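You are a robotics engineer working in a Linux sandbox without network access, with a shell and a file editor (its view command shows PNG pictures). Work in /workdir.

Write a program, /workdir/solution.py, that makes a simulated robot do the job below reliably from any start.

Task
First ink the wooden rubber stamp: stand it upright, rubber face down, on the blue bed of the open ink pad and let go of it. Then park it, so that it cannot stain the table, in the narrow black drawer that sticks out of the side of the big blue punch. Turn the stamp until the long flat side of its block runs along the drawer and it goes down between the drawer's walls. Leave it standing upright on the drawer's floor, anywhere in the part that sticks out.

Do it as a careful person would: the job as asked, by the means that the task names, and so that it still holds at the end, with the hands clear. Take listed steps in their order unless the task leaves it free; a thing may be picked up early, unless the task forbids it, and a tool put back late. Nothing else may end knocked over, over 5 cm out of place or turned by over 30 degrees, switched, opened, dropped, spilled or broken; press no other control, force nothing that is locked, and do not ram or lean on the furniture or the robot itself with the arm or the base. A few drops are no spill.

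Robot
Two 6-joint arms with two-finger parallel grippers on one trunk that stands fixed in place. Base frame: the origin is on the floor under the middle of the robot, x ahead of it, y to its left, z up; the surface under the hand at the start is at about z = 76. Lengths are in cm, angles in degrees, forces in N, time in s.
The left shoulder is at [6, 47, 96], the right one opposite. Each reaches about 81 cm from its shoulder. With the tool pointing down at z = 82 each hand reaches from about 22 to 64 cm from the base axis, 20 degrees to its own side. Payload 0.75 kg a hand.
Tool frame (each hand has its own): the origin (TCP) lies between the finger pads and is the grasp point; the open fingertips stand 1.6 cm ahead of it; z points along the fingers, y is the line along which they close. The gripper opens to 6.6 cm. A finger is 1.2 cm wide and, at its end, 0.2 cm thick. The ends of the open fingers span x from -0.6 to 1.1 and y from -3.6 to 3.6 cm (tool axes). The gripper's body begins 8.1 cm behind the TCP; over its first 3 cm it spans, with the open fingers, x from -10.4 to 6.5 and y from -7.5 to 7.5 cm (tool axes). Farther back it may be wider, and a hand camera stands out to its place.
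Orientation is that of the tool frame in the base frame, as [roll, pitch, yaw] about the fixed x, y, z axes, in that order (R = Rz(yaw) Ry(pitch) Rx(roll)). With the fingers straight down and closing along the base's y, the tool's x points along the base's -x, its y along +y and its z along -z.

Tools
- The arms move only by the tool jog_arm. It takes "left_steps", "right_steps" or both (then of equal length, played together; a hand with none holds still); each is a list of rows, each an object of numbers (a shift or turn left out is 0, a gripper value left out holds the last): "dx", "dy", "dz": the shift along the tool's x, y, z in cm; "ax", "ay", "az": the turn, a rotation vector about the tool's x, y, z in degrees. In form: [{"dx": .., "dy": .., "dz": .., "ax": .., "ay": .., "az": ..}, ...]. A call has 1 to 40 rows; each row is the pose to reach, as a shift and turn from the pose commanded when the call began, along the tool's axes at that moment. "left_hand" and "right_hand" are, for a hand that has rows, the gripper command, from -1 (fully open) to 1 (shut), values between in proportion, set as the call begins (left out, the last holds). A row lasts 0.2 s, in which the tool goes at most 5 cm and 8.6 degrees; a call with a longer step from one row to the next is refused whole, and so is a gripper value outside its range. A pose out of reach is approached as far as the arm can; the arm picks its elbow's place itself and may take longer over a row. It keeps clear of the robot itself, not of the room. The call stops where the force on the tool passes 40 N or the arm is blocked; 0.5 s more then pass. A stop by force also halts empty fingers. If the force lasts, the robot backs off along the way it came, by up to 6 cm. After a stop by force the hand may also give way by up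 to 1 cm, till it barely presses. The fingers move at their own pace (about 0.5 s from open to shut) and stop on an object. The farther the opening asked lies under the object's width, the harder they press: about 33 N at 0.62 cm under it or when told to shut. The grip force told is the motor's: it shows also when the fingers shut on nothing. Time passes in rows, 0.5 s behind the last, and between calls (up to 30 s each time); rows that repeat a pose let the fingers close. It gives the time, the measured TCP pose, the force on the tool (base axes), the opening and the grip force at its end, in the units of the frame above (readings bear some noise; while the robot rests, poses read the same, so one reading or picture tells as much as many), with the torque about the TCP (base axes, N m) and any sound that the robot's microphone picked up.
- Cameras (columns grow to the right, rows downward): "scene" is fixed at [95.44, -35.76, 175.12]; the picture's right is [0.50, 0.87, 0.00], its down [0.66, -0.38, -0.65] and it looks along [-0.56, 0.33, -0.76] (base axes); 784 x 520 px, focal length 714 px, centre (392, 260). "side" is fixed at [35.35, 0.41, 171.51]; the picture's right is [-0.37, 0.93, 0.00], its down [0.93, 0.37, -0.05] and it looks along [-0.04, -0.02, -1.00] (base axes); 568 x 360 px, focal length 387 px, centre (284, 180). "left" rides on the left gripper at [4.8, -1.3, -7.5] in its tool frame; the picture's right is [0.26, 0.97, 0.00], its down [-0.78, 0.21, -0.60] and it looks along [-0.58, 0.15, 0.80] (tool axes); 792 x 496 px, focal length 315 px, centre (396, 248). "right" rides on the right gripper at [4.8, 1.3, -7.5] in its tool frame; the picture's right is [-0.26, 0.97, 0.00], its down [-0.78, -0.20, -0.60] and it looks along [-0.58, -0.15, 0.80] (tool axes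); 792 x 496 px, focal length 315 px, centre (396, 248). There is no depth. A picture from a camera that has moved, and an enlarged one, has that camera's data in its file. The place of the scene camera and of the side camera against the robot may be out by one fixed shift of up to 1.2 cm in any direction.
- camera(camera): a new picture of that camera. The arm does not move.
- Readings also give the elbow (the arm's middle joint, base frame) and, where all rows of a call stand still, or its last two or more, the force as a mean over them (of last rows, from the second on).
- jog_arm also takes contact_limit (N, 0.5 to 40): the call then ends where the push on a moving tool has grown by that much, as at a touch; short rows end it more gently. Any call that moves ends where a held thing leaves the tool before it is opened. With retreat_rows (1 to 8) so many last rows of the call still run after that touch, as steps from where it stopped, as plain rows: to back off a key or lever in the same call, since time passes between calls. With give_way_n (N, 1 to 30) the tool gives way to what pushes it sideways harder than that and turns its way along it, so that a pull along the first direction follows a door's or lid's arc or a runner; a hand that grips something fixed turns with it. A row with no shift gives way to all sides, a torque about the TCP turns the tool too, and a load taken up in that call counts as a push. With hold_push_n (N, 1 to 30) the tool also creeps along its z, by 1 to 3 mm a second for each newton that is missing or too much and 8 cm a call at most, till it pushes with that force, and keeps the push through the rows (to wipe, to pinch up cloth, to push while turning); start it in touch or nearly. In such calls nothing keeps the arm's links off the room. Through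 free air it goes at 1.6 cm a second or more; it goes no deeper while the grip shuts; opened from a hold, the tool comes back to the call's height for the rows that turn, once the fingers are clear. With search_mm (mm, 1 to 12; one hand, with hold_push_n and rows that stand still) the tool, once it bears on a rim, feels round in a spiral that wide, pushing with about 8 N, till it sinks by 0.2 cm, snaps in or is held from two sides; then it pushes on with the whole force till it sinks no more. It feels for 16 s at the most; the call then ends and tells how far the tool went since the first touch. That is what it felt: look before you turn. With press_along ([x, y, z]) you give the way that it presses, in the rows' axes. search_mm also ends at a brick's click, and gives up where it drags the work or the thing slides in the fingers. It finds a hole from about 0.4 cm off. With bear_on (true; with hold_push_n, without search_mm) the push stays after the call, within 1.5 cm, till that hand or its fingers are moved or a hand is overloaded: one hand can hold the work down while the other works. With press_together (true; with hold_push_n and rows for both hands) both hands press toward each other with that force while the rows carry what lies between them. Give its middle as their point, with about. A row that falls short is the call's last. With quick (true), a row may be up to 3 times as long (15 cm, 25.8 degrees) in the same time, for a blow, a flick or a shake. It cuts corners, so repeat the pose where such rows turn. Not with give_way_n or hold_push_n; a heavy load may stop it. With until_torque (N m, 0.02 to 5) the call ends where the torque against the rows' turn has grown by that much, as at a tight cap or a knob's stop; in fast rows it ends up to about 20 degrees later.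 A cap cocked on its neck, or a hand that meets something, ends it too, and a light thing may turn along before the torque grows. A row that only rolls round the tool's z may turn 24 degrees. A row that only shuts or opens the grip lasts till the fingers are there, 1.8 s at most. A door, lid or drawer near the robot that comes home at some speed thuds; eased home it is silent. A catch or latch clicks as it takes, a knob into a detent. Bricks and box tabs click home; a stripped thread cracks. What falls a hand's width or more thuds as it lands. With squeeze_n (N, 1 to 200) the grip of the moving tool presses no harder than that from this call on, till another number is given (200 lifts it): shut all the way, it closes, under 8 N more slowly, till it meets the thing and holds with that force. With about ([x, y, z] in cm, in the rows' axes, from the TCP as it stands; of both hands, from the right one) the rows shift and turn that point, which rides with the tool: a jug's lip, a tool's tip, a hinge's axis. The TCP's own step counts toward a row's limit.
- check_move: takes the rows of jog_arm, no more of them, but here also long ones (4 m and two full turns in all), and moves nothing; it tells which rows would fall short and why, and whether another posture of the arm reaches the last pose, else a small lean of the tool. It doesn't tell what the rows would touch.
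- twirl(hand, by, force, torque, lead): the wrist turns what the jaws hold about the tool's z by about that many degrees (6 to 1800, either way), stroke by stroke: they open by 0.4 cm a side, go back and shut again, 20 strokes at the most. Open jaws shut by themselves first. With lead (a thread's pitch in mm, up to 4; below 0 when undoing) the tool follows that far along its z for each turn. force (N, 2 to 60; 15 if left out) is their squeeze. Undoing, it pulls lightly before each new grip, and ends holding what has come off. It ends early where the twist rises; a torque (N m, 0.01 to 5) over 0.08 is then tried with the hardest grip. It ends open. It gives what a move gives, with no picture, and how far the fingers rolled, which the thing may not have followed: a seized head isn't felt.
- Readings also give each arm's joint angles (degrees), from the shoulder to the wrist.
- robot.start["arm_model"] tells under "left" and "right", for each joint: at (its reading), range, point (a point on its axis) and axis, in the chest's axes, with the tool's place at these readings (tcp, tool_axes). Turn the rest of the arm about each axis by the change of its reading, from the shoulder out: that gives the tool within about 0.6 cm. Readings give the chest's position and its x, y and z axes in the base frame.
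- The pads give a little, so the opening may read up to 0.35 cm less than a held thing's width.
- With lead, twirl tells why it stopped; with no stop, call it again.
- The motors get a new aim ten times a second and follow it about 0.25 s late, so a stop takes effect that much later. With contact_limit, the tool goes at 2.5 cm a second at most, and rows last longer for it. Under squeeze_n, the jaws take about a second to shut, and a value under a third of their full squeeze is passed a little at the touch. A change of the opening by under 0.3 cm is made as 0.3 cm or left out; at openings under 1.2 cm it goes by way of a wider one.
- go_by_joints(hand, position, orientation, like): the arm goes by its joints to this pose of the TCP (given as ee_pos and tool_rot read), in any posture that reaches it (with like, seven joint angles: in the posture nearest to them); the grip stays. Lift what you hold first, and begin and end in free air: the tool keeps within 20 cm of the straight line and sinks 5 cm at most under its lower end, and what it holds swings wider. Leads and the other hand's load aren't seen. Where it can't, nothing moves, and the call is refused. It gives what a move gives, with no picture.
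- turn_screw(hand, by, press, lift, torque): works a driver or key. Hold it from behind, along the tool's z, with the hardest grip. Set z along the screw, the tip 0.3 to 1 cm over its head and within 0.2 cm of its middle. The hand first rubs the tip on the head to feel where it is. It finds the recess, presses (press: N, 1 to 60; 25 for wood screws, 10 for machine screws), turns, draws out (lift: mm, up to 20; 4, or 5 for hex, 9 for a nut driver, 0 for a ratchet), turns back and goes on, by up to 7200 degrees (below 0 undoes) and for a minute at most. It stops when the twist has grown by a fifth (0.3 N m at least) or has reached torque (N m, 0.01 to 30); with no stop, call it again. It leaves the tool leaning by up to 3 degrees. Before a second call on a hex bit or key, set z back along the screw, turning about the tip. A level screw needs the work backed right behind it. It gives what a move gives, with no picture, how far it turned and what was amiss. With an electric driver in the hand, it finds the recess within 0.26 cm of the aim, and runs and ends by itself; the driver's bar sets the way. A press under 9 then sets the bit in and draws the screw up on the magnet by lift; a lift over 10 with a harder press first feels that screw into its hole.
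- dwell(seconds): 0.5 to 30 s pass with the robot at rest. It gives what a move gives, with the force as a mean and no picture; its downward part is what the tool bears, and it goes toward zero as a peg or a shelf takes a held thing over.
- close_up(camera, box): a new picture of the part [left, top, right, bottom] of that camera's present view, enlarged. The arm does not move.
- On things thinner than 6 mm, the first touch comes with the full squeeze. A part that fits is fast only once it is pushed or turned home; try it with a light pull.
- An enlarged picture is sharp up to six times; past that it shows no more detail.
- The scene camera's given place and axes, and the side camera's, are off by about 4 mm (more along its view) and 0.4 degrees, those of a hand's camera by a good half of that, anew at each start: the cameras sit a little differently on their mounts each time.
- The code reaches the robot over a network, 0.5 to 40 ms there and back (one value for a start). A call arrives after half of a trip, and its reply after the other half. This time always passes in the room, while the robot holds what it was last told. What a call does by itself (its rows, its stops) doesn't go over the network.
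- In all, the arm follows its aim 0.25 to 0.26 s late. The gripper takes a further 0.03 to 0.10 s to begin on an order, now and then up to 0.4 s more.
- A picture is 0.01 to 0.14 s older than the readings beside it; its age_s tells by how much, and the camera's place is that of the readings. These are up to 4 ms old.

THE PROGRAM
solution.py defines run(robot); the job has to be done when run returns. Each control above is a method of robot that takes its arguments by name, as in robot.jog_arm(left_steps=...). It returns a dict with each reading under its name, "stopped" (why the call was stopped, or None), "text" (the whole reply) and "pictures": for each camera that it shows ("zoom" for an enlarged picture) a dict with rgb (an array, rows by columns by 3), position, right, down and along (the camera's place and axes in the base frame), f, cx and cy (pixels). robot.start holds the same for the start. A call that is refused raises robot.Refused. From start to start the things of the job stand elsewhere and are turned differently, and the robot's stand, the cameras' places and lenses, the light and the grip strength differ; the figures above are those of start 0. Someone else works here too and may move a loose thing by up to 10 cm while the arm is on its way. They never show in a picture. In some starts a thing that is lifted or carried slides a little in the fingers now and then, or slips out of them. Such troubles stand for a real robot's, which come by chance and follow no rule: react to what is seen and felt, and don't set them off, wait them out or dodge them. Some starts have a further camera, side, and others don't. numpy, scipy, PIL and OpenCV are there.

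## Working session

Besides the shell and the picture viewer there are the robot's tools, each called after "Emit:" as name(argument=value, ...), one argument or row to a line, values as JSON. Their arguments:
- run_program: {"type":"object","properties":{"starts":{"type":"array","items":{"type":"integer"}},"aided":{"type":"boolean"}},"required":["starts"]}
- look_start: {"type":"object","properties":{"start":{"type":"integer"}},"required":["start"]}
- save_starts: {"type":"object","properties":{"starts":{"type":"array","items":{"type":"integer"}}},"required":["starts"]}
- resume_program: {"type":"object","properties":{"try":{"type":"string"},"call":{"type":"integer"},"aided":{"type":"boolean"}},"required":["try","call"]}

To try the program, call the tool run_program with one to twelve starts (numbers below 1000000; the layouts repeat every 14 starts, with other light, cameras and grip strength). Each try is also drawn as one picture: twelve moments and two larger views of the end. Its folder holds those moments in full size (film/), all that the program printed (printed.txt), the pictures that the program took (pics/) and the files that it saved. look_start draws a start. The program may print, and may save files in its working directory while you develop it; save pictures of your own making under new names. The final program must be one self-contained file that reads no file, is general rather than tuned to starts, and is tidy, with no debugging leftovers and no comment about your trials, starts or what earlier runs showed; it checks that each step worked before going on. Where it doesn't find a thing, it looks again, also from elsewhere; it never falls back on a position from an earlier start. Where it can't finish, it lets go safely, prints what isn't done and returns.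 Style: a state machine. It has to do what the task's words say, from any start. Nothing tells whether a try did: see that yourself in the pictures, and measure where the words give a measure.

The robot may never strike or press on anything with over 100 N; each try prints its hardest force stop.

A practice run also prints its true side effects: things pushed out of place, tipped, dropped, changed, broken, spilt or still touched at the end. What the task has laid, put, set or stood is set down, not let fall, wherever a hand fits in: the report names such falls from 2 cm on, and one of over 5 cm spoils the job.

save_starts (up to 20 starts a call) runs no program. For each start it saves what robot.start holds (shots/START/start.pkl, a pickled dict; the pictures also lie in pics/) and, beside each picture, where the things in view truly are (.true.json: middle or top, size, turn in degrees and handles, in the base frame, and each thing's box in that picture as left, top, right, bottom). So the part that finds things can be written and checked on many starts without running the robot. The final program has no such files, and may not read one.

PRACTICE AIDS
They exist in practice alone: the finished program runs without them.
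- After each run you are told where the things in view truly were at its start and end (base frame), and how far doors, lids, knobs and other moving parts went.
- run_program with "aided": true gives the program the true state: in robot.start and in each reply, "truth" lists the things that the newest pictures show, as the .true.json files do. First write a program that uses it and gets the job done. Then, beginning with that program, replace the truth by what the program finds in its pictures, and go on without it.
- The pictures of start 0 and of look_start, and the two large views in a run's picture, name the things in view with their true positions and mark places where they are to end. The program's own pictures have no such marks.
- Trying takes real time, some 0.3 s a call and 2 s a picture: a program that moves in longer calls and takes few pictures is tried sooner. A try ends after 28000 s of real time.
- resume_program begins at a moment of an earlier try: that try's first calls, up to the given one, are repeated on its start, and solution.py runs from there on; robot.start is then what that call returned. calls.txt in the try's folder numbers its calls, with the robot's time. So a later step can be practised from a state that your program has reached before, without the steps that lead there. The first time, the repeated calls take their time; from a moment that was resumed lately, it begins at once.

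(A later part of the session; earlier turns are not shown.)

Emit:
run_program(
  starts=[1],
  aided=true,
)

```text
start 1: the program ran to its end; ended at 84 s after 83 calls; force stops 0; side effects: none; picture: runs/008_start1/film.png
truly, at the start (base frame, cm): rubber stamp middle [39.0, -7.0, 79.9], turned -90.0 degrees; ink pad top [27.9, 9.7, 77.4], turned -128.0 degrees; punch drawer top [54.2, 23.4, 77.8], turned -90.0 degrees; sponge middle [31.0, -22.0, 77.6]; ink pad middle [30.8, 7.5, 76.8], turned -128.0 degrees; chad drawer middle [54.2, 21.9, 78.2], slid to 12.0 (shut 0.0, open 12.0); punch lever middle [60.0, 36.0, 101.9], turned to -0.0 degrees (shut 0.0, open 62.0); coil punch middle [50.0, 36.0, 81.6], turned -90.0 degrees; upper rubber roller middle [62.0, -13.0, 85.1], turned to -0.0 degrees (shut 0.0, open 360.0); lower rubber roller middle [62.0, -13.0, 80.7], turned to -0.0 degrees (shut 0.0, open 360.0); coil roller middle [64.0, -13.0, 81.6], turned -90.0 degrees; roller switch middle [70.0, -24.0, 87.9], turned to -13.0 degrees (shut -13.0, open 13.0)
truly, at the end (base frame, cm): rubber stamp middle [54.3, 11.6, 81.7], turned -89.0 degrees; ink pad top [27.9, 9.7, 77.4], turned -128.0 degrees; punch drawer top [54.2, 23.4, 77.8], turned -90.0 degrees; punch lever middle [60.0, 36.0, 101.9], turned to -0.0 degrees (shut 0.0, open 62.0); coil punch middle [50.0, 36.0, 81.6], turned -90.0 degrees; sponge middle [31.0, -22.0, 77.6]; chad drawer middle [54.2, 21.9, 78.2], slid to 12.0 (shut 0.0, open 12.0); shoe box middle [51.3, 77.2, 81.6], turned -93.0 degrees; ink pad middle [30.8, 7.5, 76.8], turned -128.0 degrees
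truly, parts that move: chad drawer slides from 0 (shut) to 120 (open) mm: 120 at the start, 120 to 120 on the way, 120 at the end; punch lever turns from 0 (shut) to 62 (open) degrees: -0 at the start, -0 to -0 on the way, -0 at the end; upper rubber roller turns from 0 (shut) to 360 (open) degrees: -0 at the start, -0 to -0 on the way, -0 at the end; lower rubber roller turns from 0 (shut) to 360 (open) degrees: -0 at the start, -0 to -0 on the way, -0 at the end; roller switch turns from -13 (shut) to 13 (open) degrees: -13 at the start, -13 to -13 on the way, -13 at the end
   #83 scene true [54.3, 11.6, 81.7] -89.0 0
```

```bash
cd /workdir/runs; cat $(ls -d * | tail -1)/log.txt
```

```text
   #1 scene true [39.0, -7.0, 79.9] -90.0 0
drawer 0.5458570895702524 135
plan right 0.3579707594166396 110 25 -38.633142972921846
   #4 right true [39.0, -7.0, 79.9] -90.0 0
stamp [39.36 -7.16 76.34] 87.19314837791855 1.0 [0.04 0.1  0.09 0.81 0.38 0.56] miss [-1.37  1.33 -3.19  1.09  3.08  0.25] skew [-1.28 -2.85 -0.03] [-0.23  0.22  0.07]
   #7 right true [39.0, -7.0, 79.9] -90.0 0
stamp [39.3  -7.26 76.38] 86.91670687035216 1.0 [0.03 0.08 0.07 0.78 0.31 0.51] miss [-0.59  1.15 -3.16  0.02  0.11 -0.19] skew [-1.39 -2.8  -0.03] [-0.26  0.2   0.08]
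   #9 right true [39.0, -7.0, 79.9] -90.0 0
stamp [39.26 -7.19 76.35] 86.73018219812057 0.9936305732484076 [0.02 0.07 0.05 0.73 0.3  0.48] miss [-0.07  0.1   0.01 -0.44 -0.15 -0.13] skew [-0.91 -2.61 -0.04] [-0.27  0.2   0.06]
   #11 right true [39.0, -7.0, 79.9] -90.0 0
held [0.24 0.02 0.17] [ 0.11 -0.62  0.05] 1.0 [0.04 0.08 0.04 0.76 0.48 0.4 ] 2.89
   #14 right true [39.1, -6.9, 83.7] -90.0 0
held [0.27 0.03 0.13] [ 0.38 -0.63 -0.15] 1.0 [0.05 0.09 0.04 0.85 0.53 0.41] 2.87
   #16 right true [33.2, 2.6, 83.5] -125.0 1
held [0.36 0.04 0.13] [ 0.12 -0.1  -0.29] 1.0 [0.05 0.08 0.04 0.8  0.55 0.41] 2.87
bed [-0.84  0.43  0.1  -0.35 -0.03 -2.26] 1.0 [0.15 0.3  0.43 1.15 2.26 0.84]
miss [-4.97  7.68  0.   -0.07 -0.01 -2.6 ] skew [-0.56 -2.59 -0.04]
   #23 right true [28.2, 10.2, 83.2] -128.0 2
held [0.36 0.03 0.08] [0.11 0.16 0.17] 1.0 [0.05 0.08 0.05 0.81 0.55 0.42] 2.87
bed [-0.14 -0.47 -0.19  0.06  0.13  0.48] 1.0 [0.65 0.62 0.98 2.93 2.85 0.47]
miss [-0.05 -0.21  0.05  0.9  -0.07  0.86] skew [-0.62 -2.72 -0.04]
   #27 right true [28.2, 10.1, 82.1] -128.0 2
down 0.29999999999999716 [0.08 0.01 0.79] [0.2, 0.2, 4.7] [-0.34, 0.21, 0.07]
down 0.25 [ 0.07 -0.    0.54] [0.2, -0.2, 4.3] [-0.34, 0.17, 0.05]
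down 0.1700000000000017 [0.11 0.07 0.37] [2.0, 3.4, 5.1] [-0.37, 0.14, 0.06]
down 0.04000000000000625 [0.16 0.18 0.32] [2.0, 5.7, 6.6] [-0.38, 0.13, 0.07]
down 0.009999999999990905 [0.21 0.27 0.31] [2.5, 4.5, 7.8] [-0.33, 0.08, 0.05]
down 0.020000000000010232 [0.22 0.32 0.29] [-0.7, -2.1, 7.8] [-0.28, 0.05, 0.06]
down 0.01999999999999602 [0.26 0.47 0.27] [1.1, 1.8, 9.4] [-0.31, 0.05, 0.04]
   #35 right true [28.3, 10.4, 81.3] -128.0 1
held [0.31 0.05 0.19] [ 0.15 -0.11  0.02] 0.9618320610687023 [0.05 0.08 0.05 0.8  0.54 0.43] 2.87
   #37 right true [28.3, 10.4, 81.3] -128.0 0
   #40 right true [28.3, 10.4, 81.3] -128.0 0
plan left 3.011945450123419 -20 35 42.54905295044489
   #43 left true [28.3, 10.4, 81.3] -128.0 0
stamp [28.72 11.72 76.91] 55.18032347280209 0.8484848484848485 [0.1  0.02 0.08 0.36 0.61 1.  ] miss [ 1.69  0.84 -3.56 -0.17  1.95 -0.4 ] skew [-0.1  -1.53  0.01] [ 0.08 -0.02 -0.19]
   #46 left true [28.3, 10.4, 81.3] -128.0 0
stamp [28.87 11.69 77.04] 55.16575543675133 0.7702702702702703 [0.09 0.03 0.05 0.36 0.69 0.96] miss [ 2.02 -0.66 -2.69  0.36  0.35 -0.01] skew [-0.29 -1.86  0.01] [ 0.08 -0.02 -0.18]
   #49 left true [28.3, 10.4, 81.3] -128.0 0
stamp [28.82 11.57 77.16] 55.422339102996716 0.7532467532467533 [0.07 0.02 0.04 0.32 0.65 0.89] miss [-0.16 -0.08  0.11 -0.05 -0.31 -0.17] skew [-0.12 -1.65  0.01] [ 0.08 -0.02 -0.18]
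   #54 left true [28.3, 10.4, 81.3] -128.0 0
stamp [28.9  11.6  77.13] 55.21863374257363 0.7371794871794872 [0.07 0.02 0.04 0.33 0.69 0.92] miss [ 0.16  0.11  0.06 -0.14  0.01  0.21] skew [-0.13 -1.72  0.01] [ 0.11 -0.07 -0.26]
   #57 left true [28.4, 10.5, 81.3] -128.0 0
held [0.22 0.03 0.13] [ 0.01 -0.03 -0.26] 0.6451612903225806 [0.08 0.04 0.04 0.45 0.77 0.86] 2.84
   #60 left true [28.4, 10.5, 84.4] -128.0 0
held [0.25 0.05 0.11] [-0.04 -0.19  0.21] 0.6451612903225806 [0.08 0.04 0.04 0.46 0.79 0.83] 2.84
   #62 left true [47.0, 10.6, 86.3] -92.0 1
held [0.18 0.02 0.14] [ 0.04  0.02 -0.12] 0.6730769230769231 [0.08 0.04 0.04 0.45 0.76 0.85] 2.84
drawer [-1.02  1.19 -0.43 -0.82  0.2   1.5 ] 0.7259337416727576 68
miss [ 7.26  1.18 -0.58 -0.48  0.15  1.77] skew [ 0.67 -1.92 -1.5 ]
   #64 left true [54.1, 11.9, 85.7] -89.0 1
held [0.17 0.01 0.13] [ 0.02 -0.23 -0.07] 0.6666666666666666 [0.08 0.04 0.04 0.46 0.75 0.83] 2.84
drawer [-0.05 -0.31 -0.13 -1.51 -0.77 -0.57] 0.7037868406724117 34
miss [-0.13 -0.07  0.06 -1.53 -0.56 -0.91] skew [ 2.18 -1.12 -0.96]
   #71 left true [54.0, 11.9, 82.0] -89.0 1
down -0.030000000000001137 [0.01 0.13 0.77] [3.3, -3.1, -0.7] [0.26, 0.25, 0.25]
down -0.04000000000000625 [0.11 0.01 0.81] [8.5, -9.3, 0.1] [0.23, 0.26, 0.27]
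down -0.009999999999990905 [ 0.18 -0.09  0.82] [4.5, -4.3, 0.3] [0.14, 0.19, 0.23]
down -0.010000000000005116 [ 0.23 -0.12  0.83] [1.2, -0.9, 2.2] [0.26, 0.25, 0.24]
   #76 left true [54.2, 11.6, 82.1] -89.0 1
held [0.18 0.04 0.17] [-0.02  0.08  0.18] 0.6777777777777778 [0.09 0.04 0.04 0.48 0.8  0.86] 2.84
   #78 left true [54.3, 11.6, 81.7] -89.0 0
   #81 left true [54.3, 11.6, 81.7] -89.0 0
   #83 scene true [54.3, 11.6, 81.7] -89.0 0
```

```bash
cd /workdir/dev; cat build.sh; wc -l parts/*; cat parts/10_geometry.py parts/20_shapes.py
```

```text
cd /workdir/dev/parts
if [ "$1" = final ]; then cat [0-8]*.py > /workdir/solution.py; else cat [0-8]*.py 90_log.py $@ > /workdir/solution.py; fi
python3 -c "import ast;ast.parse(open('/workdir/solution.py').read())"; date
  137 parts/10_geometry.py
   94 parts/20_shapes.py
  162 parts/30_edges.py
  118 parts/35_outlines.py
  157 parts/40_robot.py
   97 parts/50_plan.py
  137 parts/60_job.py
   25 parts/90_log.py
  927 total
import cv2
import numpy as np
from scipy import ndimage
from scipy.spatial.transform import Rotation

# ---------------------------------------------------------------------------
# Geometry. Lengths are in cm, angles in degrees, poses are 4 x 4 matrices.
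# ---------------------------------------------------------------------------

TABLE = 76.0
UP = np.array([0.0, 0.0, 1.0])


def norm(v):
    return np.linalg.norm(v, axis=-1)


def unit(v):
    return v / np.maximum(norm(v), 1e-9)[..., None]


def wrap(angle, period=360.0):
    return (angle + period / 2) % period - period / 2


def turn(vector):
    return Rotation.from_rotvec(vector, degrees=True).as_matrix()


def turn_vector(matrix):
    return Rotation.from_matrix(matrix).as_rotvec(degrees=True)


def frame(place, axes=np.eye(3)):
    pose = np.eye(4)
    pose[:3, :3], pose[:3, 3] = axes, place
    return pose


def level(place, yaw):
    return frame(place, turn(yaw * UP))


def bearing(vector):
    return np.degrees(np.arctan2(vector[..., 1], vector[..., 0]))


def yaw_of(pose):
    return bearing(pose[:3, 0])


def tilt_of(pose):
    return np.degrees(np.arccos(np.clip(pose[2, 2], -1, 1)))


def inverse(pose):
    return frame(-pose[:3, :3].T @ pose[:3, 3], pose[:3, :3].T)


def carry(pose, points):
    """Points given in the pose's own axes, in the axes that the pose is given in."""
    return np.asarray(points, float) @ pose[:3, :3].T + pose[:3, 3]


def shifted(pose, shift):
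    return frame(pose[:3, 3] + shift, pose[:3, :3])


def turned(pose, matrix):
    return frame(pose[:3, 3], matrix @ pose[:3, :3])


def nudged(pose, step):
    """The pose shifted by step[:3] and turned on the spot by step[3:]."""
    return frame(pose[:3, 3] + step[:3], turn(step[3:]) @ pose[:3, :3])


def step_between(start, end):
    return np.r_[end[:3, 3] - start[:3, 3], turn_vector(end[:3, :3] @ start[:3, :3].T)]


def within_reach(points):
    return (points[..., 0] > 12) & (points[..., 0] < 85) & (np.abs(points[..., 1]) < 90)


class View:
    """A picture together with its camera."""

    def __init__(self, picture):
        self.rgb = np.asarray(picture["rgb"], np.float32)
        self.size = np.array(self.rgb.shape[1::-1])
        self.eye = np.array(picture["position"], float)
        self.axes = np.array([picture[key] for key in ("right", "down", "along")], float)
        self.f = picture["f"]
        self.centre = np.array([picture["cx"], picture["cy"]]) - 0.5
        self.smooth = cv2.GaussianBlur(self.rgb, (0, 0), 0.9)
        self.hue, self.sat, self.val = cv2.split(cv2.cvtColor(self.smooth, cv2.COLOR_RGB2HSV))
        self.light = np.log(self.smooth.mean(axis=2) + 10)
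        self.blueness = np.log((self.smooth[..., 2] + 6) / (self.smooth[..., 0] + 6))
        self.hidden = np.zeros(self.val.shape, bool)

    def turn_about(self, point, matrix):
        self.eye = point + matrix @ (self.eye - point)
        self.axes = self.axes @ matrix.T

    def depth(self, points):
        return (points - self.eye) @ self.axes[2]

    def scale(self, point):
        """Pixels per cm at a point."""
        return self.f / max(self.depth(point), 5.0)

    def project(self, points):
        local = (points - self.eye) @ self.axes.T
        return self.centre + self.f * local[..., :2] / np.maximum(local[..., 2:], 1e-3)

    def holds(self, pixels, border=2):
        return np.all((pixels >= border) & (pixels <= self.size - 1 - border), axis=-1)

    def shows(self, pixels):
        """Which pixels lie in the picture with nothing of the robot's in front."""
        spots = np.clip(np.rint(pixels), 0, self.size - 1).astype(int)
        return self.holds(pixels, 4) & ~self.hidden[spots[..., 1], spots[..., 0]]

    def rays(self, pixels):
        flat = (np.asarray(pixels, float) - self.centre) / self.f
        return unit(flat @ self.axes[:2] + self.axes[2])

    def on_level(self, pixels, height):
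        rays = self.rays(pixels)
        return self.eye + rays * (height - self.eye[2]) / np.minimum(rays[..., 2:], -1e-3)


def sample(image, pixels):
    return ndimage.map_coordinates(image, [pixels[..., 1], pixels[..., 0]], order=1, mode="nearest")


# ---------------------------------------------------------------------------
# Shapes of the things, each in its own axes.
# ---------------------------------------------------------------------------

# Stamp: origin in the middle of the rubber face, x along the block, z up the handle.
KNOB = np.array([0.0, 0.0, 6.2])
KNOB_RADIUS = 1.6
BLOCK = (np.array([0.0, 0.0, 1.03]), np.array([3.1, 1.5, 0.73]), 0.32)  # middle, half size, rounding
HANDLE_HEIGHTS = np.linspace(2.0, KNOB[2], 15)
HANDLE_RADII = np.interp(HANDLE_HEIGHTS, [2.0, 3.5, 4.0, 6.0, 6.2], [0.89, 0.72, 0.82, 1.57, KNOB_RADIUS])

# Ink pad: origin in the middle of the top of the bed, x along its long side.
BED_HEIGHT = 1.4
BED = (np.array([0.0, 0.0, -0.2]), np.array([5.0, 3.1, 0.2]), 0.2)

# Punch: origin on the table where the drawer leaves the housing, x out along the drawer.
DRAWER_FLOOR = 1.2
DRAWER_RIM = 4.0
TRAY = np.array([6.0, 0.0, 3.0])  # middle of the part that sticks out
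DRAWER_BOXES = np.array([
    [[-3.0, -3.35, 1.0], [11.6, 3.35, 1.2]],     # floor
    [[-3.0, -3.35, 1.0], [11.6, -3.15, 4.0]],    # side walls
    [[-3.0, 3.15, 1.0], [11.6, 3.35, 4.0]],
    [[11.4, -3.35, 1.0], [11.6, 3.35, 4.0]],     # end wall
    [[12.2, -3.75, 1.0], [12.55, 3.75, 4.6]],    # front plate
    [[12.5, -0.9, 1.9], [14.4, 0.9, 3.7]]])      # pull
PUNCH_BOXES = np.array([
    [[-36.0, -20.2, 0.4], [-0.2, -3.8, 4.6]],    # paper table
    [[-36.0, -3.8, 4.2], [0.0, 3.8, 4.8]],       # bridge over the drawer
    [[-36.0, 3.8, 0.4], [-0.2, 11.8, 4.6]],      # back of the base
    [[-36.0, 1.2, 4.8], [-0.2, 11.5, 11.0]],     # head
    [[-36.0, -0.6, 5.5], [-0.6, 1.2, 10.3]],     # bar in front of the head
    [[-0.2, 4.1, 6.8], [1.6, 7.5, 10.2]],        # hub of the lever
    [[0.0, 5.0, 8.5], [1.6, 6.6, 32.0]],         # arm of the lever
    [[-36.0, 4.5, 30.7], [1.0, 7.1, 33.3]]])     # handle of the lever


def box_corners(low, high):
    return np.array([[x, y, z] for x in (low[0], high[0]) for y in (low[1], high[1])
                     for z in (low[2], high[2])], float)


def box_edges(low, high):
    corners = box_corners(low, high)
    return [(corners[i], corners[i | bit]) for i in range(8) for bit in (1, 2, 4) if not i & bit]


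def cut_up(edges, length):
    """Short pieces of the edges, as an array of pairs of points."""
    pieces = []
    for start, end in np.array(edges, float):
        points = np.linspace(start, end, int(round(norm(end - start) / length)) + 1)
        pieces += zip(points[:-1], points[1:])
    return np.array(pieces)


DRAWER_EDGES = cut_up(
    [((0, side * y, z), (11.4, side * y, z)) for side in (-1, 1)
     for y, z in ((3.35, 4.0), (3.15, 4.0), (3.15, 1.2), (3.35, 1.0))]
    + [((x, -3.15, z), (x, 3.15, z)) for x, z in ((11.6, 4.0), (11.4, 1.2), (0, 4.8), (0, 4.2))]
    + box_edges(*DRAWER_BOXES[4])
    + [((-0.2, a, z), (-0.2, b, z)) for a, b in ((-14, -4.2), (4.2, 11)) for z in (0.4, 4.6)]
    + [((-8, y, z), (-0.8, y, z)) for y, z in ((-3.8, 4.8), (-0.6, 10.3))], 1.2)


def ray_hits(origin, rays, boxes):
    """How far each ray goes before it enters each box (inf for a miss)."""
    rays = np.where(np.abs(rays) < 1e-9, 1e-9, rays)
    times = (boxes - origin) / rays[:, None, None, :]
    enter, leave = times.min(axis=2).max(axis=-1), times.max(axis=2).min(axis=-1)
    return np.where((enter < leave) & (enter > 0), enter, np.inf)


def rays_past_box(origin, rays, box):
    """By how much each ray misses a rounded box (negative where it passes through)."""
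    middle, half, rounding = box
    first = unit(np.cross(rays, [0.31, 0.52, 0.13]))[:, None]
    second = np.cross(rays[:, None], first)
    angles = np.linspace(0, np.pi, 8, endpoint=False)[:, None]
    across = np.concatenate([unit(np.cross(rays[:, None], np.eye(3))),
                             first * np.cos(angles) + second * np.sin(angles)], axis=1)
    return (np.abs(across @ (middle - origin)) - np.abs(across) @ (half - rounding)).max(axis=1) - rounding


def rays_past_stamp(origin, rays):
    to_axis = HANDLE_HEIGHTS[:, None] * UP - origin
    handle = np.sqrt(np.maximum(norm(to_axis) ** 2 - (rays @ to_axis.T) ** 2, 0)) - HANDLE_RADII
    return np.minimum(handle.min(axis=1), rays_past_box(origin, rays, BLOCK))


def rays_past_bed(origin, rays):
    return rays_past_box(origin, rays, BED)
```

```bash
cd /workdir/dev; cat parts/30_edges.py parts/35_outlines.py
```

```text
# ---------------------------------------------------------------------------
# Seeing dark things (the drawer, the fingers) by their straight edges.
# ---------------------------------------------------------------------------

class EdgeMatch:
    """How well pieces of edge fit a picture at a pose and at small steps from it.

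    sides is 1 or -1 where the picture must turn blue on that side of a piece, else 0.
    """

    def __init__(self, view, pose, pieces, sides, reach):
        ends = view.project(carry(pose, pieces))
        along = ends[:, 1] - ends[:, 0]
        across = unit(along) @ np.array([[0.0, 1.0], [-1.0, 0.0]])
        self.reach = int(reach)
        offsets = np.arange(-self.reach - 2, self.reach + 3)
        spots = ends[:, None, 0] + np.linspace(0.1, 0.9, 5)[:, None] * along[:, None]
        spots = spots[:, :, None] + offsets[:, None] * across[:, None, None]
        light, blue = (sample(image, spots) for image in (view.light, view.blueness))
        light = np.abs(np.median(light[..., 3:-1] - light[..., 1:-3], axis=1))
        blue = np.maximum(np.median(blue[..., 4:] - blue[..., :-4], axis=1) * sides[:, None], 0)
        raw = light / 0.06 + blue / 0.12
        peaks = raw >= ndimage.maximum_filter1d(raw, 3)
        strength = light ** 2 / (light ** 2 + 0.06 ** 2) + 1.5 * blue ** 2 / (blue ** 2 + 0.15 ** 2)
        self.seen = view.shows(spots[:, 2, 2:-2])
        self.peaks = strength * peaks * self.seen
        self.most = 1 + 1.5 * np.abs(sides)
        middles = pieces.mean(axis=1)
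        here = view.project(carry(pose, middles))
        self.slopes = np.stack([((view.project(carry(nudged(pose, 0.01 * step), middles)) - here)
                                 * across).sum(axis=1) / 0.01 for step in np.eye(6)], axis=1)

    def table(self, blur):
        """The fit of each piece at each offset, forgiving misses of about blur pixels."""
        span = np.arange(-int(3 * blur), int(3 * blur) + 1)
        best = ndimage.grey_dilation(np.log(self.peaks + 1e-6), structure=-(span[None] / blur) ** 2 / 2)
        return np.where(self.seen, np.exp(best), 0.3 * self.most[:, None])

    def columns(self, steps):
        return np.clip(np.rint(steps @ self.slopes.T).astype(int) + self.reach, 0, 2 * self.reach)

    def best_step(self, spread, taken, sigma, blurs):
        """Search among steps of about this spread; taken + step is expected within sigma."""
        random = np.random.default_rng(0)
        steps = np.zeros((1, 6))
        for blur in blurs:
            tries = random.normal(size=(3000, 6)) * spread * blur / blurs[0]
            tries *= random.choice([1.0, 0.4] if len(steps) == 1 else [0.5, 0.2, 0.08], (len(tries), 1))
            steps = np.vstack([steps, steps[random.integers(len(steps), size=len(tries))] + tries])
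            scores = self.table(blur)[np.arange(len(self.most)), self.columns(steps)].sum(axis=1)
            scores -= (((taken + steps) / np.maximum(sigma, 1e-3)) ** 2).sum(axis=1) / 2
            steps = steps[np.argsort(-scores)[:20]]
        return steps[0]

    def rating(self, blur):
        """The share of the visible edges that the picture bears out, and how many are visible."""
        seen = self.seen[:, self.reach]
        return self.table(blur)[seen, self.reach].sum() / max(self.most[seen].sum(), 1), int(seen.sum())


def match_drawer(view, pose, reach):
    """The EdgeMatch of the drawer, reach in cm. It turns about the middle of the tray."""
    boxes = np.concatenate([DRAWER_BOXES, PUNCH_BOXES]) - TRAY
    pieces = DRAWER_EDGES - TRAY
    eye = carry(inverse(pose), view.eye)
    sight = pieces.mean(axis=1) - eye
    ends = view.project(carry(pose, pieces))
    keep = ((ray_hits(eye, unit(sight), boxes).min(axis=1) > norm(sight) - 0.1)
            & (view.depth(carry(pose, pieces)).min(axis=1) > 3) & (norm(ends[:, 1] - ends[:, 0]) > 2))
    pieces, sight = pieces[keep], sight[keep]
    aside = 0.12 * unit(np.cross(sight, pieces[:, 1] - pieces[:, 0]))
    dark = []
    for sign in (-1, 1):
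        hits = ray_hits(eye, unit(sight + sign * aside), boxes)
        dark.append(np.isfinite(hits.min(axis=1)) & (hits.argmin(axis=1) < len(DRAWER_BOXES)))
    scale = view.scale(pose[:3, 3])
    return EdgeMatch(view, pose, pieces, 1.0 * dark[0] - dark[1], reach * scale + 6)


def fit_drawer(view, guess, sigma, rounds=(1.0, 0.3, 0.1)):
    """The punch's pose near the guess, the share of its edges that fit, and their number."""
    first = pose = guess @ frame(TRAY)
    scale = view.scale(pose[:3, 3])
    fine = max(1.2, 0.06 * scale)
    for share in rounds:
        spread = share * np.asarray(sigma)
        match = match_drawer(view, pose, 3 * spread[0] + 0.2 * spread[5])
        blurs = np.geomspace(max(0.3 * spread[0] * scale, 1.3 * fine), fine, 4)
        pose = nudged(pose, match.best_step(spread, step_between(first, pose), sigma, blurs))
    return (pose @ frame(-TRAY), *match_drawer(view, pose, 0.3).rating(fine))


def chad_heaps(view):
    """Places where small white flecks lie on something dark and grey, the likeliest first."""
    scale = view.scale(view.on_level(view.size / 2, TABLE))
    size = 2 * int(0.9 * scale) + 1
    disc = cv2.getStructuringElement(cv2.MORPH_ELLIPSE, (size, size))
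    ground = cv2.morphologyEx(view.light, cv2.MORPH_OPEN, disc)
    width = max(0.5, 0.15 * scale)
    xx, xy, yy = (ndimage.gaussian_filter(view.light, width, order=order) * (width ** 2 + 0.8)
                  for order in ((0, 2), (1, 1), (2, 0)))
    roundness = -(xx + yy) / 2 - np.hypot((xx - yy) / 2, xy)
    blue = cv2.blur(view.blueness, (2 * size, 2 * size))
    flecks = ((roundness > 0.03) & (roundness == cv2.dilate(roundness, np.ones((3, 3))))
              & (view.light - ground > 0.35) & (ground < np.log(110)) & (view.sat < 0.33)
              & (blue < 0.4) & (blue > -0.2))
    rows, columns = np.nonzero(flecks)
    points = view.on_level(np.c_[columns, rows], TABLE + DRAWER_FLOOR)
    weights = np.minimum(roundness[flecks], 0.1) * within_reach(points)
    heaps = []
    while len(heaps) < 4 and weights.any():
        near = norm(points[:, None] - points) < 3.5
        members = near[np.argmax(near @ weights)]
        heaps.append(np.average(points[members], axis=0, weights=weights[members]))
        weights = weights * (norm(points - heaps[-1]) > 7)
    return heaps


def drawer_around(view, heap):
    """The best fit of the drawer around a heap of chads, whichever way it points."""
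    sigma = np.array([1.6, 1.6, 0, 0, 0, 6])
    spot = np.r_[heap[:2], TABLE]
    rough = [fit_drawer(view, level(spot, yaw) @ frame([-TRAY[0], 0, 0]), sigma, rounds=(1.0,))
             for yaw in range(0, 360, 15)]
    rough.sort(key=lambda fit: -fit[1] * min(fit[2], 70))
    return max((fit_drawer(view, fit[0], sigma, rounds=(0.5, 0.2, 0.1)) for fit in rough[:4]),
               key=lambda fit: fit[1] * min(fit[2], 70))


def finger_edges(opening):
    """The outline of both fingertips as the hand's camera sees it, in tool axes."""
    near, far = np.array([0.88, 0.08, 1.6]), np.array([-0.13, 0.04, 1.6])
    outline = np.array([[0.93, 2.7, -0.7], near, far, [-1.06, 0.17, -1.6]]) + [0, opening / 2, 0]
    one = cut_up(list(zip(outline[:-1], outline[1:])), 0.3)
    return np.concatenate([one, one[:, ::-1] * [1, -1, 1]])


def camera_offset(view, tool, opening):
    """Where the fingers appear against where they are (tool axes), and how well they fit."""
    pieces = finger_edges(opening)
    sides = np.full(len(pieces), 1.0)
    sigma = np.array([0.3, 0.3, 0.3, 0, 0, 0])
    pose = tool
    for share in (1.0, 0.3):
        match = EdgeMatch(view, pose, pieces, sides, 40 * share + 4)
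        blurs = np.geomspace(4 * share + 1, 1.2, 3)
        pose = nudged(pose, match.best_step(share * sigma, step_between(tool, pose), sigma, blurs))
    return (inverse(tool) @ pose)[:3, 3], EdgeMatch(view, pose, pieces, sides, 8).rating(1.5)[0]


def finger_mask(view, tool, opening):
    """The pixels of a hand's picture that its fingers may cover."""
    section = np.array([[0.95, -0.05, 1.7], [-0.2, -0.05, 1.7], [1.0, 0.3, 1.7], [1.05, 3.7, -1.6],
                        [2.1, 0.0, -3.0], [2.3, 2.5, -3.0], [-2.4, 0.0, -5.5], [1.0, 0.0, -5.5],
                        [1.0, 4.0, -5.5], [-2.4, 4.0, -5.5]]) + [0, opening / 2, 0]
    mask = np.zeros(view.val.shape, np.uint8)
    for side in (-1, 1):
        pixels = np.clip(view.project(carry(tool, section * [1, side, 1])), -3000, 3000)
        cv2.fillConvexPoly(mask, cv2.convexHull(pixels.astype(np.int32)), 1)
    return cv2.dilate(mask, np.ones((5, 5))) > 0


# ---------------------------------------------------------------------------
# Seeing coloured things (the stamp, the pad's bed) by their outlines.
# ---------------------------------------------------------------------------

def wood_mask(view):
    return (view.hue > 16) & (view.hue < 44) & (view.sat > 0.26) & (view.val > 28)


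def bed_mask(view):
    return (view.hue > 215.5) & (view.hue < 238) & (view.sat > 0.4) & (view.val > 55)


class Outline:
    """The rays that graze one patch of a mask; the contrast image falls off at its rim."""

    def __init__(self, view, patch, contrast):
        self.view = view
        rows, columns = np.nonzero(patch)
        self.area = len(rows)
        self.middle = np.array([columns.mean(), rows.mean()])
        contours = cv2.findContours(patch.astype(np.uint8), cv2.RETR_EXTERNAL, cv2.CHAIN_APPROX_NONE)[0]
        pixels = np.concatenate(contours)[:, 0].astype(float)
        pixels = pixels[::1 + len(pixels) // 180]
        slope = np.gradient(cv2.GaussianBlur(patch.astype(np.float32), (0, 0), 2))
        outward = -unit(np.c_[sample(slope[1], pixels), sample(slope[0], pixels)])
        offsets = np.arange(-3, 4.1, 0.5)
        profile = sample(contrast, pixels[:, None] + offsets[:, None] * outward[:, None])
        drop = np.maximum(profile[:, :-2] - profile[:, 2:], 0) ** 4 + 1e-9
        pixels += outward * (drop @ offsets[1:-1] / drop.sum(axis=1))[:, None]
        self.rays = view.rays(pixels[view.shows(pixels)])


def outlines(view, mask, contrast, height, areas):
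    """Outlines of the patches whose area in square cm, taken at that height, lies within areas."""
    mask = cv2.morphologyEx(mask.astype(np.uint8), cv2.MORPH_OPEN, np.ones((3, 3)))
    _, labels, stats, middles = cv2.connectedComponentsWithStats(mask)
    found = []
    for label in 1 + np.argsort(-stats[1:, cv2.CC_STAT_AREA])[:8]:
        pixels = stats[label, cv2.CC_STAT_AREA]
        place = view.on_level(middles[label], height)
        if pixels > 60 and within_reach(place) and areas[0] < pixels / view.scale(place) ** 2 < areas[1]:
            found.append(Outline(view, labels == label, contrast))
    return [outline for outline in found if len(outline.rays) >= 20][:3]


class Fit:
    """The pose near a guess at which a shape fills an outline.

    sigma is how far the pose may lie from the guess (shift, then turn about the pivot).
    share is the part of the outline that the shape explains, doubt the pose's uncertainty.
    """

    def __init__(self, outline, shape, guess, sigma, pivot=np.zeros(3), start=None):
        view, rays = outline.view, outline.rays
        sigma = np.maximum(np.asarray(sigma, float), 1e-3)
        free = np.flatnonzero(sigma > 1e-3)
        guess = guess @ frame(pivot)
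        pose = guess if start is None else start @ frame(pivot)
        distance = norm(pose[:3, 3] - view.eye)
        fine = 0.03 + 0.6 / view.scale(pose[:3, 3])

        def gaps(at):
            eye = carry(inverse(at), view.eye)
            return shape(eye + pivot, rays @ at[:3, :3]) * distance / norm(eye)

        for width in np.r_[np.geomspace(1.0, fine, 9), [fine] * 4]:
            gap = gaps(pose)
            slopes = np.zeros((len(gap), 6))
            for axis in free:
                slopes[:, axis] = (gaps(nudged(pose, 0.01 * np.eye(6)[axis])) - gap) / 0.01
            # A ray inside the shape may graze something in front of it, so it counts less.
            weights = (1 + (gap / width) ** 2) ** np.where(gap > 0, -0.5, -1.5)
            weights *= 30 / max(len(gap), 60) / min(width, 0.25) ** 2
            normal = slopes.T @ (slopes * weights[:, None]) + np.diag(sigma ** -2)
            step = -np.linalg.solve(normal, slopes.T @ (gap * weights) + step_between(guess, pose) / sigma ** 2)
            pose = nudged(pose, step / max(1, norm(step[:3]) / 1.5, norm(step[3:]) / 15))
        gap = gaps(pose)
        self.outline = outline
        self.pose = pose @ frame(-pivot)
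        self.share = np.mean(np.abs(gap) < 2 * fine) - np.mean(gap > 4 * fine)
        self.doubt = np.sqrt(np.diag(np.linalg.inv(normal)))


def wood_outlines(view, height):
    return outlines(view, wood_mask(view), view.smooth[..., 0] - view.smooth[..., 2], height, (4, 110))


def find_bed(view, slack, guess=None):
    """The best Fit of the pad's bed, or None. slack is the camera's error in height and in tilt."""
    height = TABLE + BED_HEIGHT
    sigma = [5, 5, slack[0], slack[1], slack[1], 60]
    fits = []
    for outline in outlines(view, bed_mask(view), view.smooth[..., 2] - view.smooth[..., 1],
                            height, (8, 120)):
        place = view.on_level(outline.middle, height)
        guesses = [level(place, yaw) for yaw in range(0, 180, 45)] + ([] if guess is None else [guess])
        fits += [Fit(outline, rays_past_bed, start, sigma) for start in guesses]
    return max((fit for fit in fits if fit.share > 0.35), key=lambda fit: fit.share, default=None)


def find_stamp(view, slack, support=TABLE):
    """The best Fit of the stamp at rest on a surface of about that height, or None."""
    sigma = [5, 5, slack[0], slack[1], slack[1], 60]
    fits = []
    for outline in wood_outlines(view, support + 3.5):
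        place = view.on_level(outline.middle, support + 3.5) - 3.5 * UP
        fits += [Fit(outline, rays_past_stamp, level(place, yaw), sigma, KNOB) for yaw in range(0, 180, 45)]
    return max((fit for fit in fits if fit.share > 0.35), key=lambda fit: fit.share, default=None)


def near_stamp(view, pose, margin):
    """The pixels within margin of the stamp at that pose."""
    coarse = view.size // 4
    pixels = np.stack(np.meshgrid(*(4 * np.arange(count) + 1.5 for count in coarse)), axis=-1)
    gaps = rays_past_stamp(carry(inverse(pose), view.eye), view.rays(pixels.reshape(-1, 2)) @ pose[:3, :3])
    return cv2.resize(gaps.reshape(coarse[::-1]), tuple(view.size.tolist())) < margin
```

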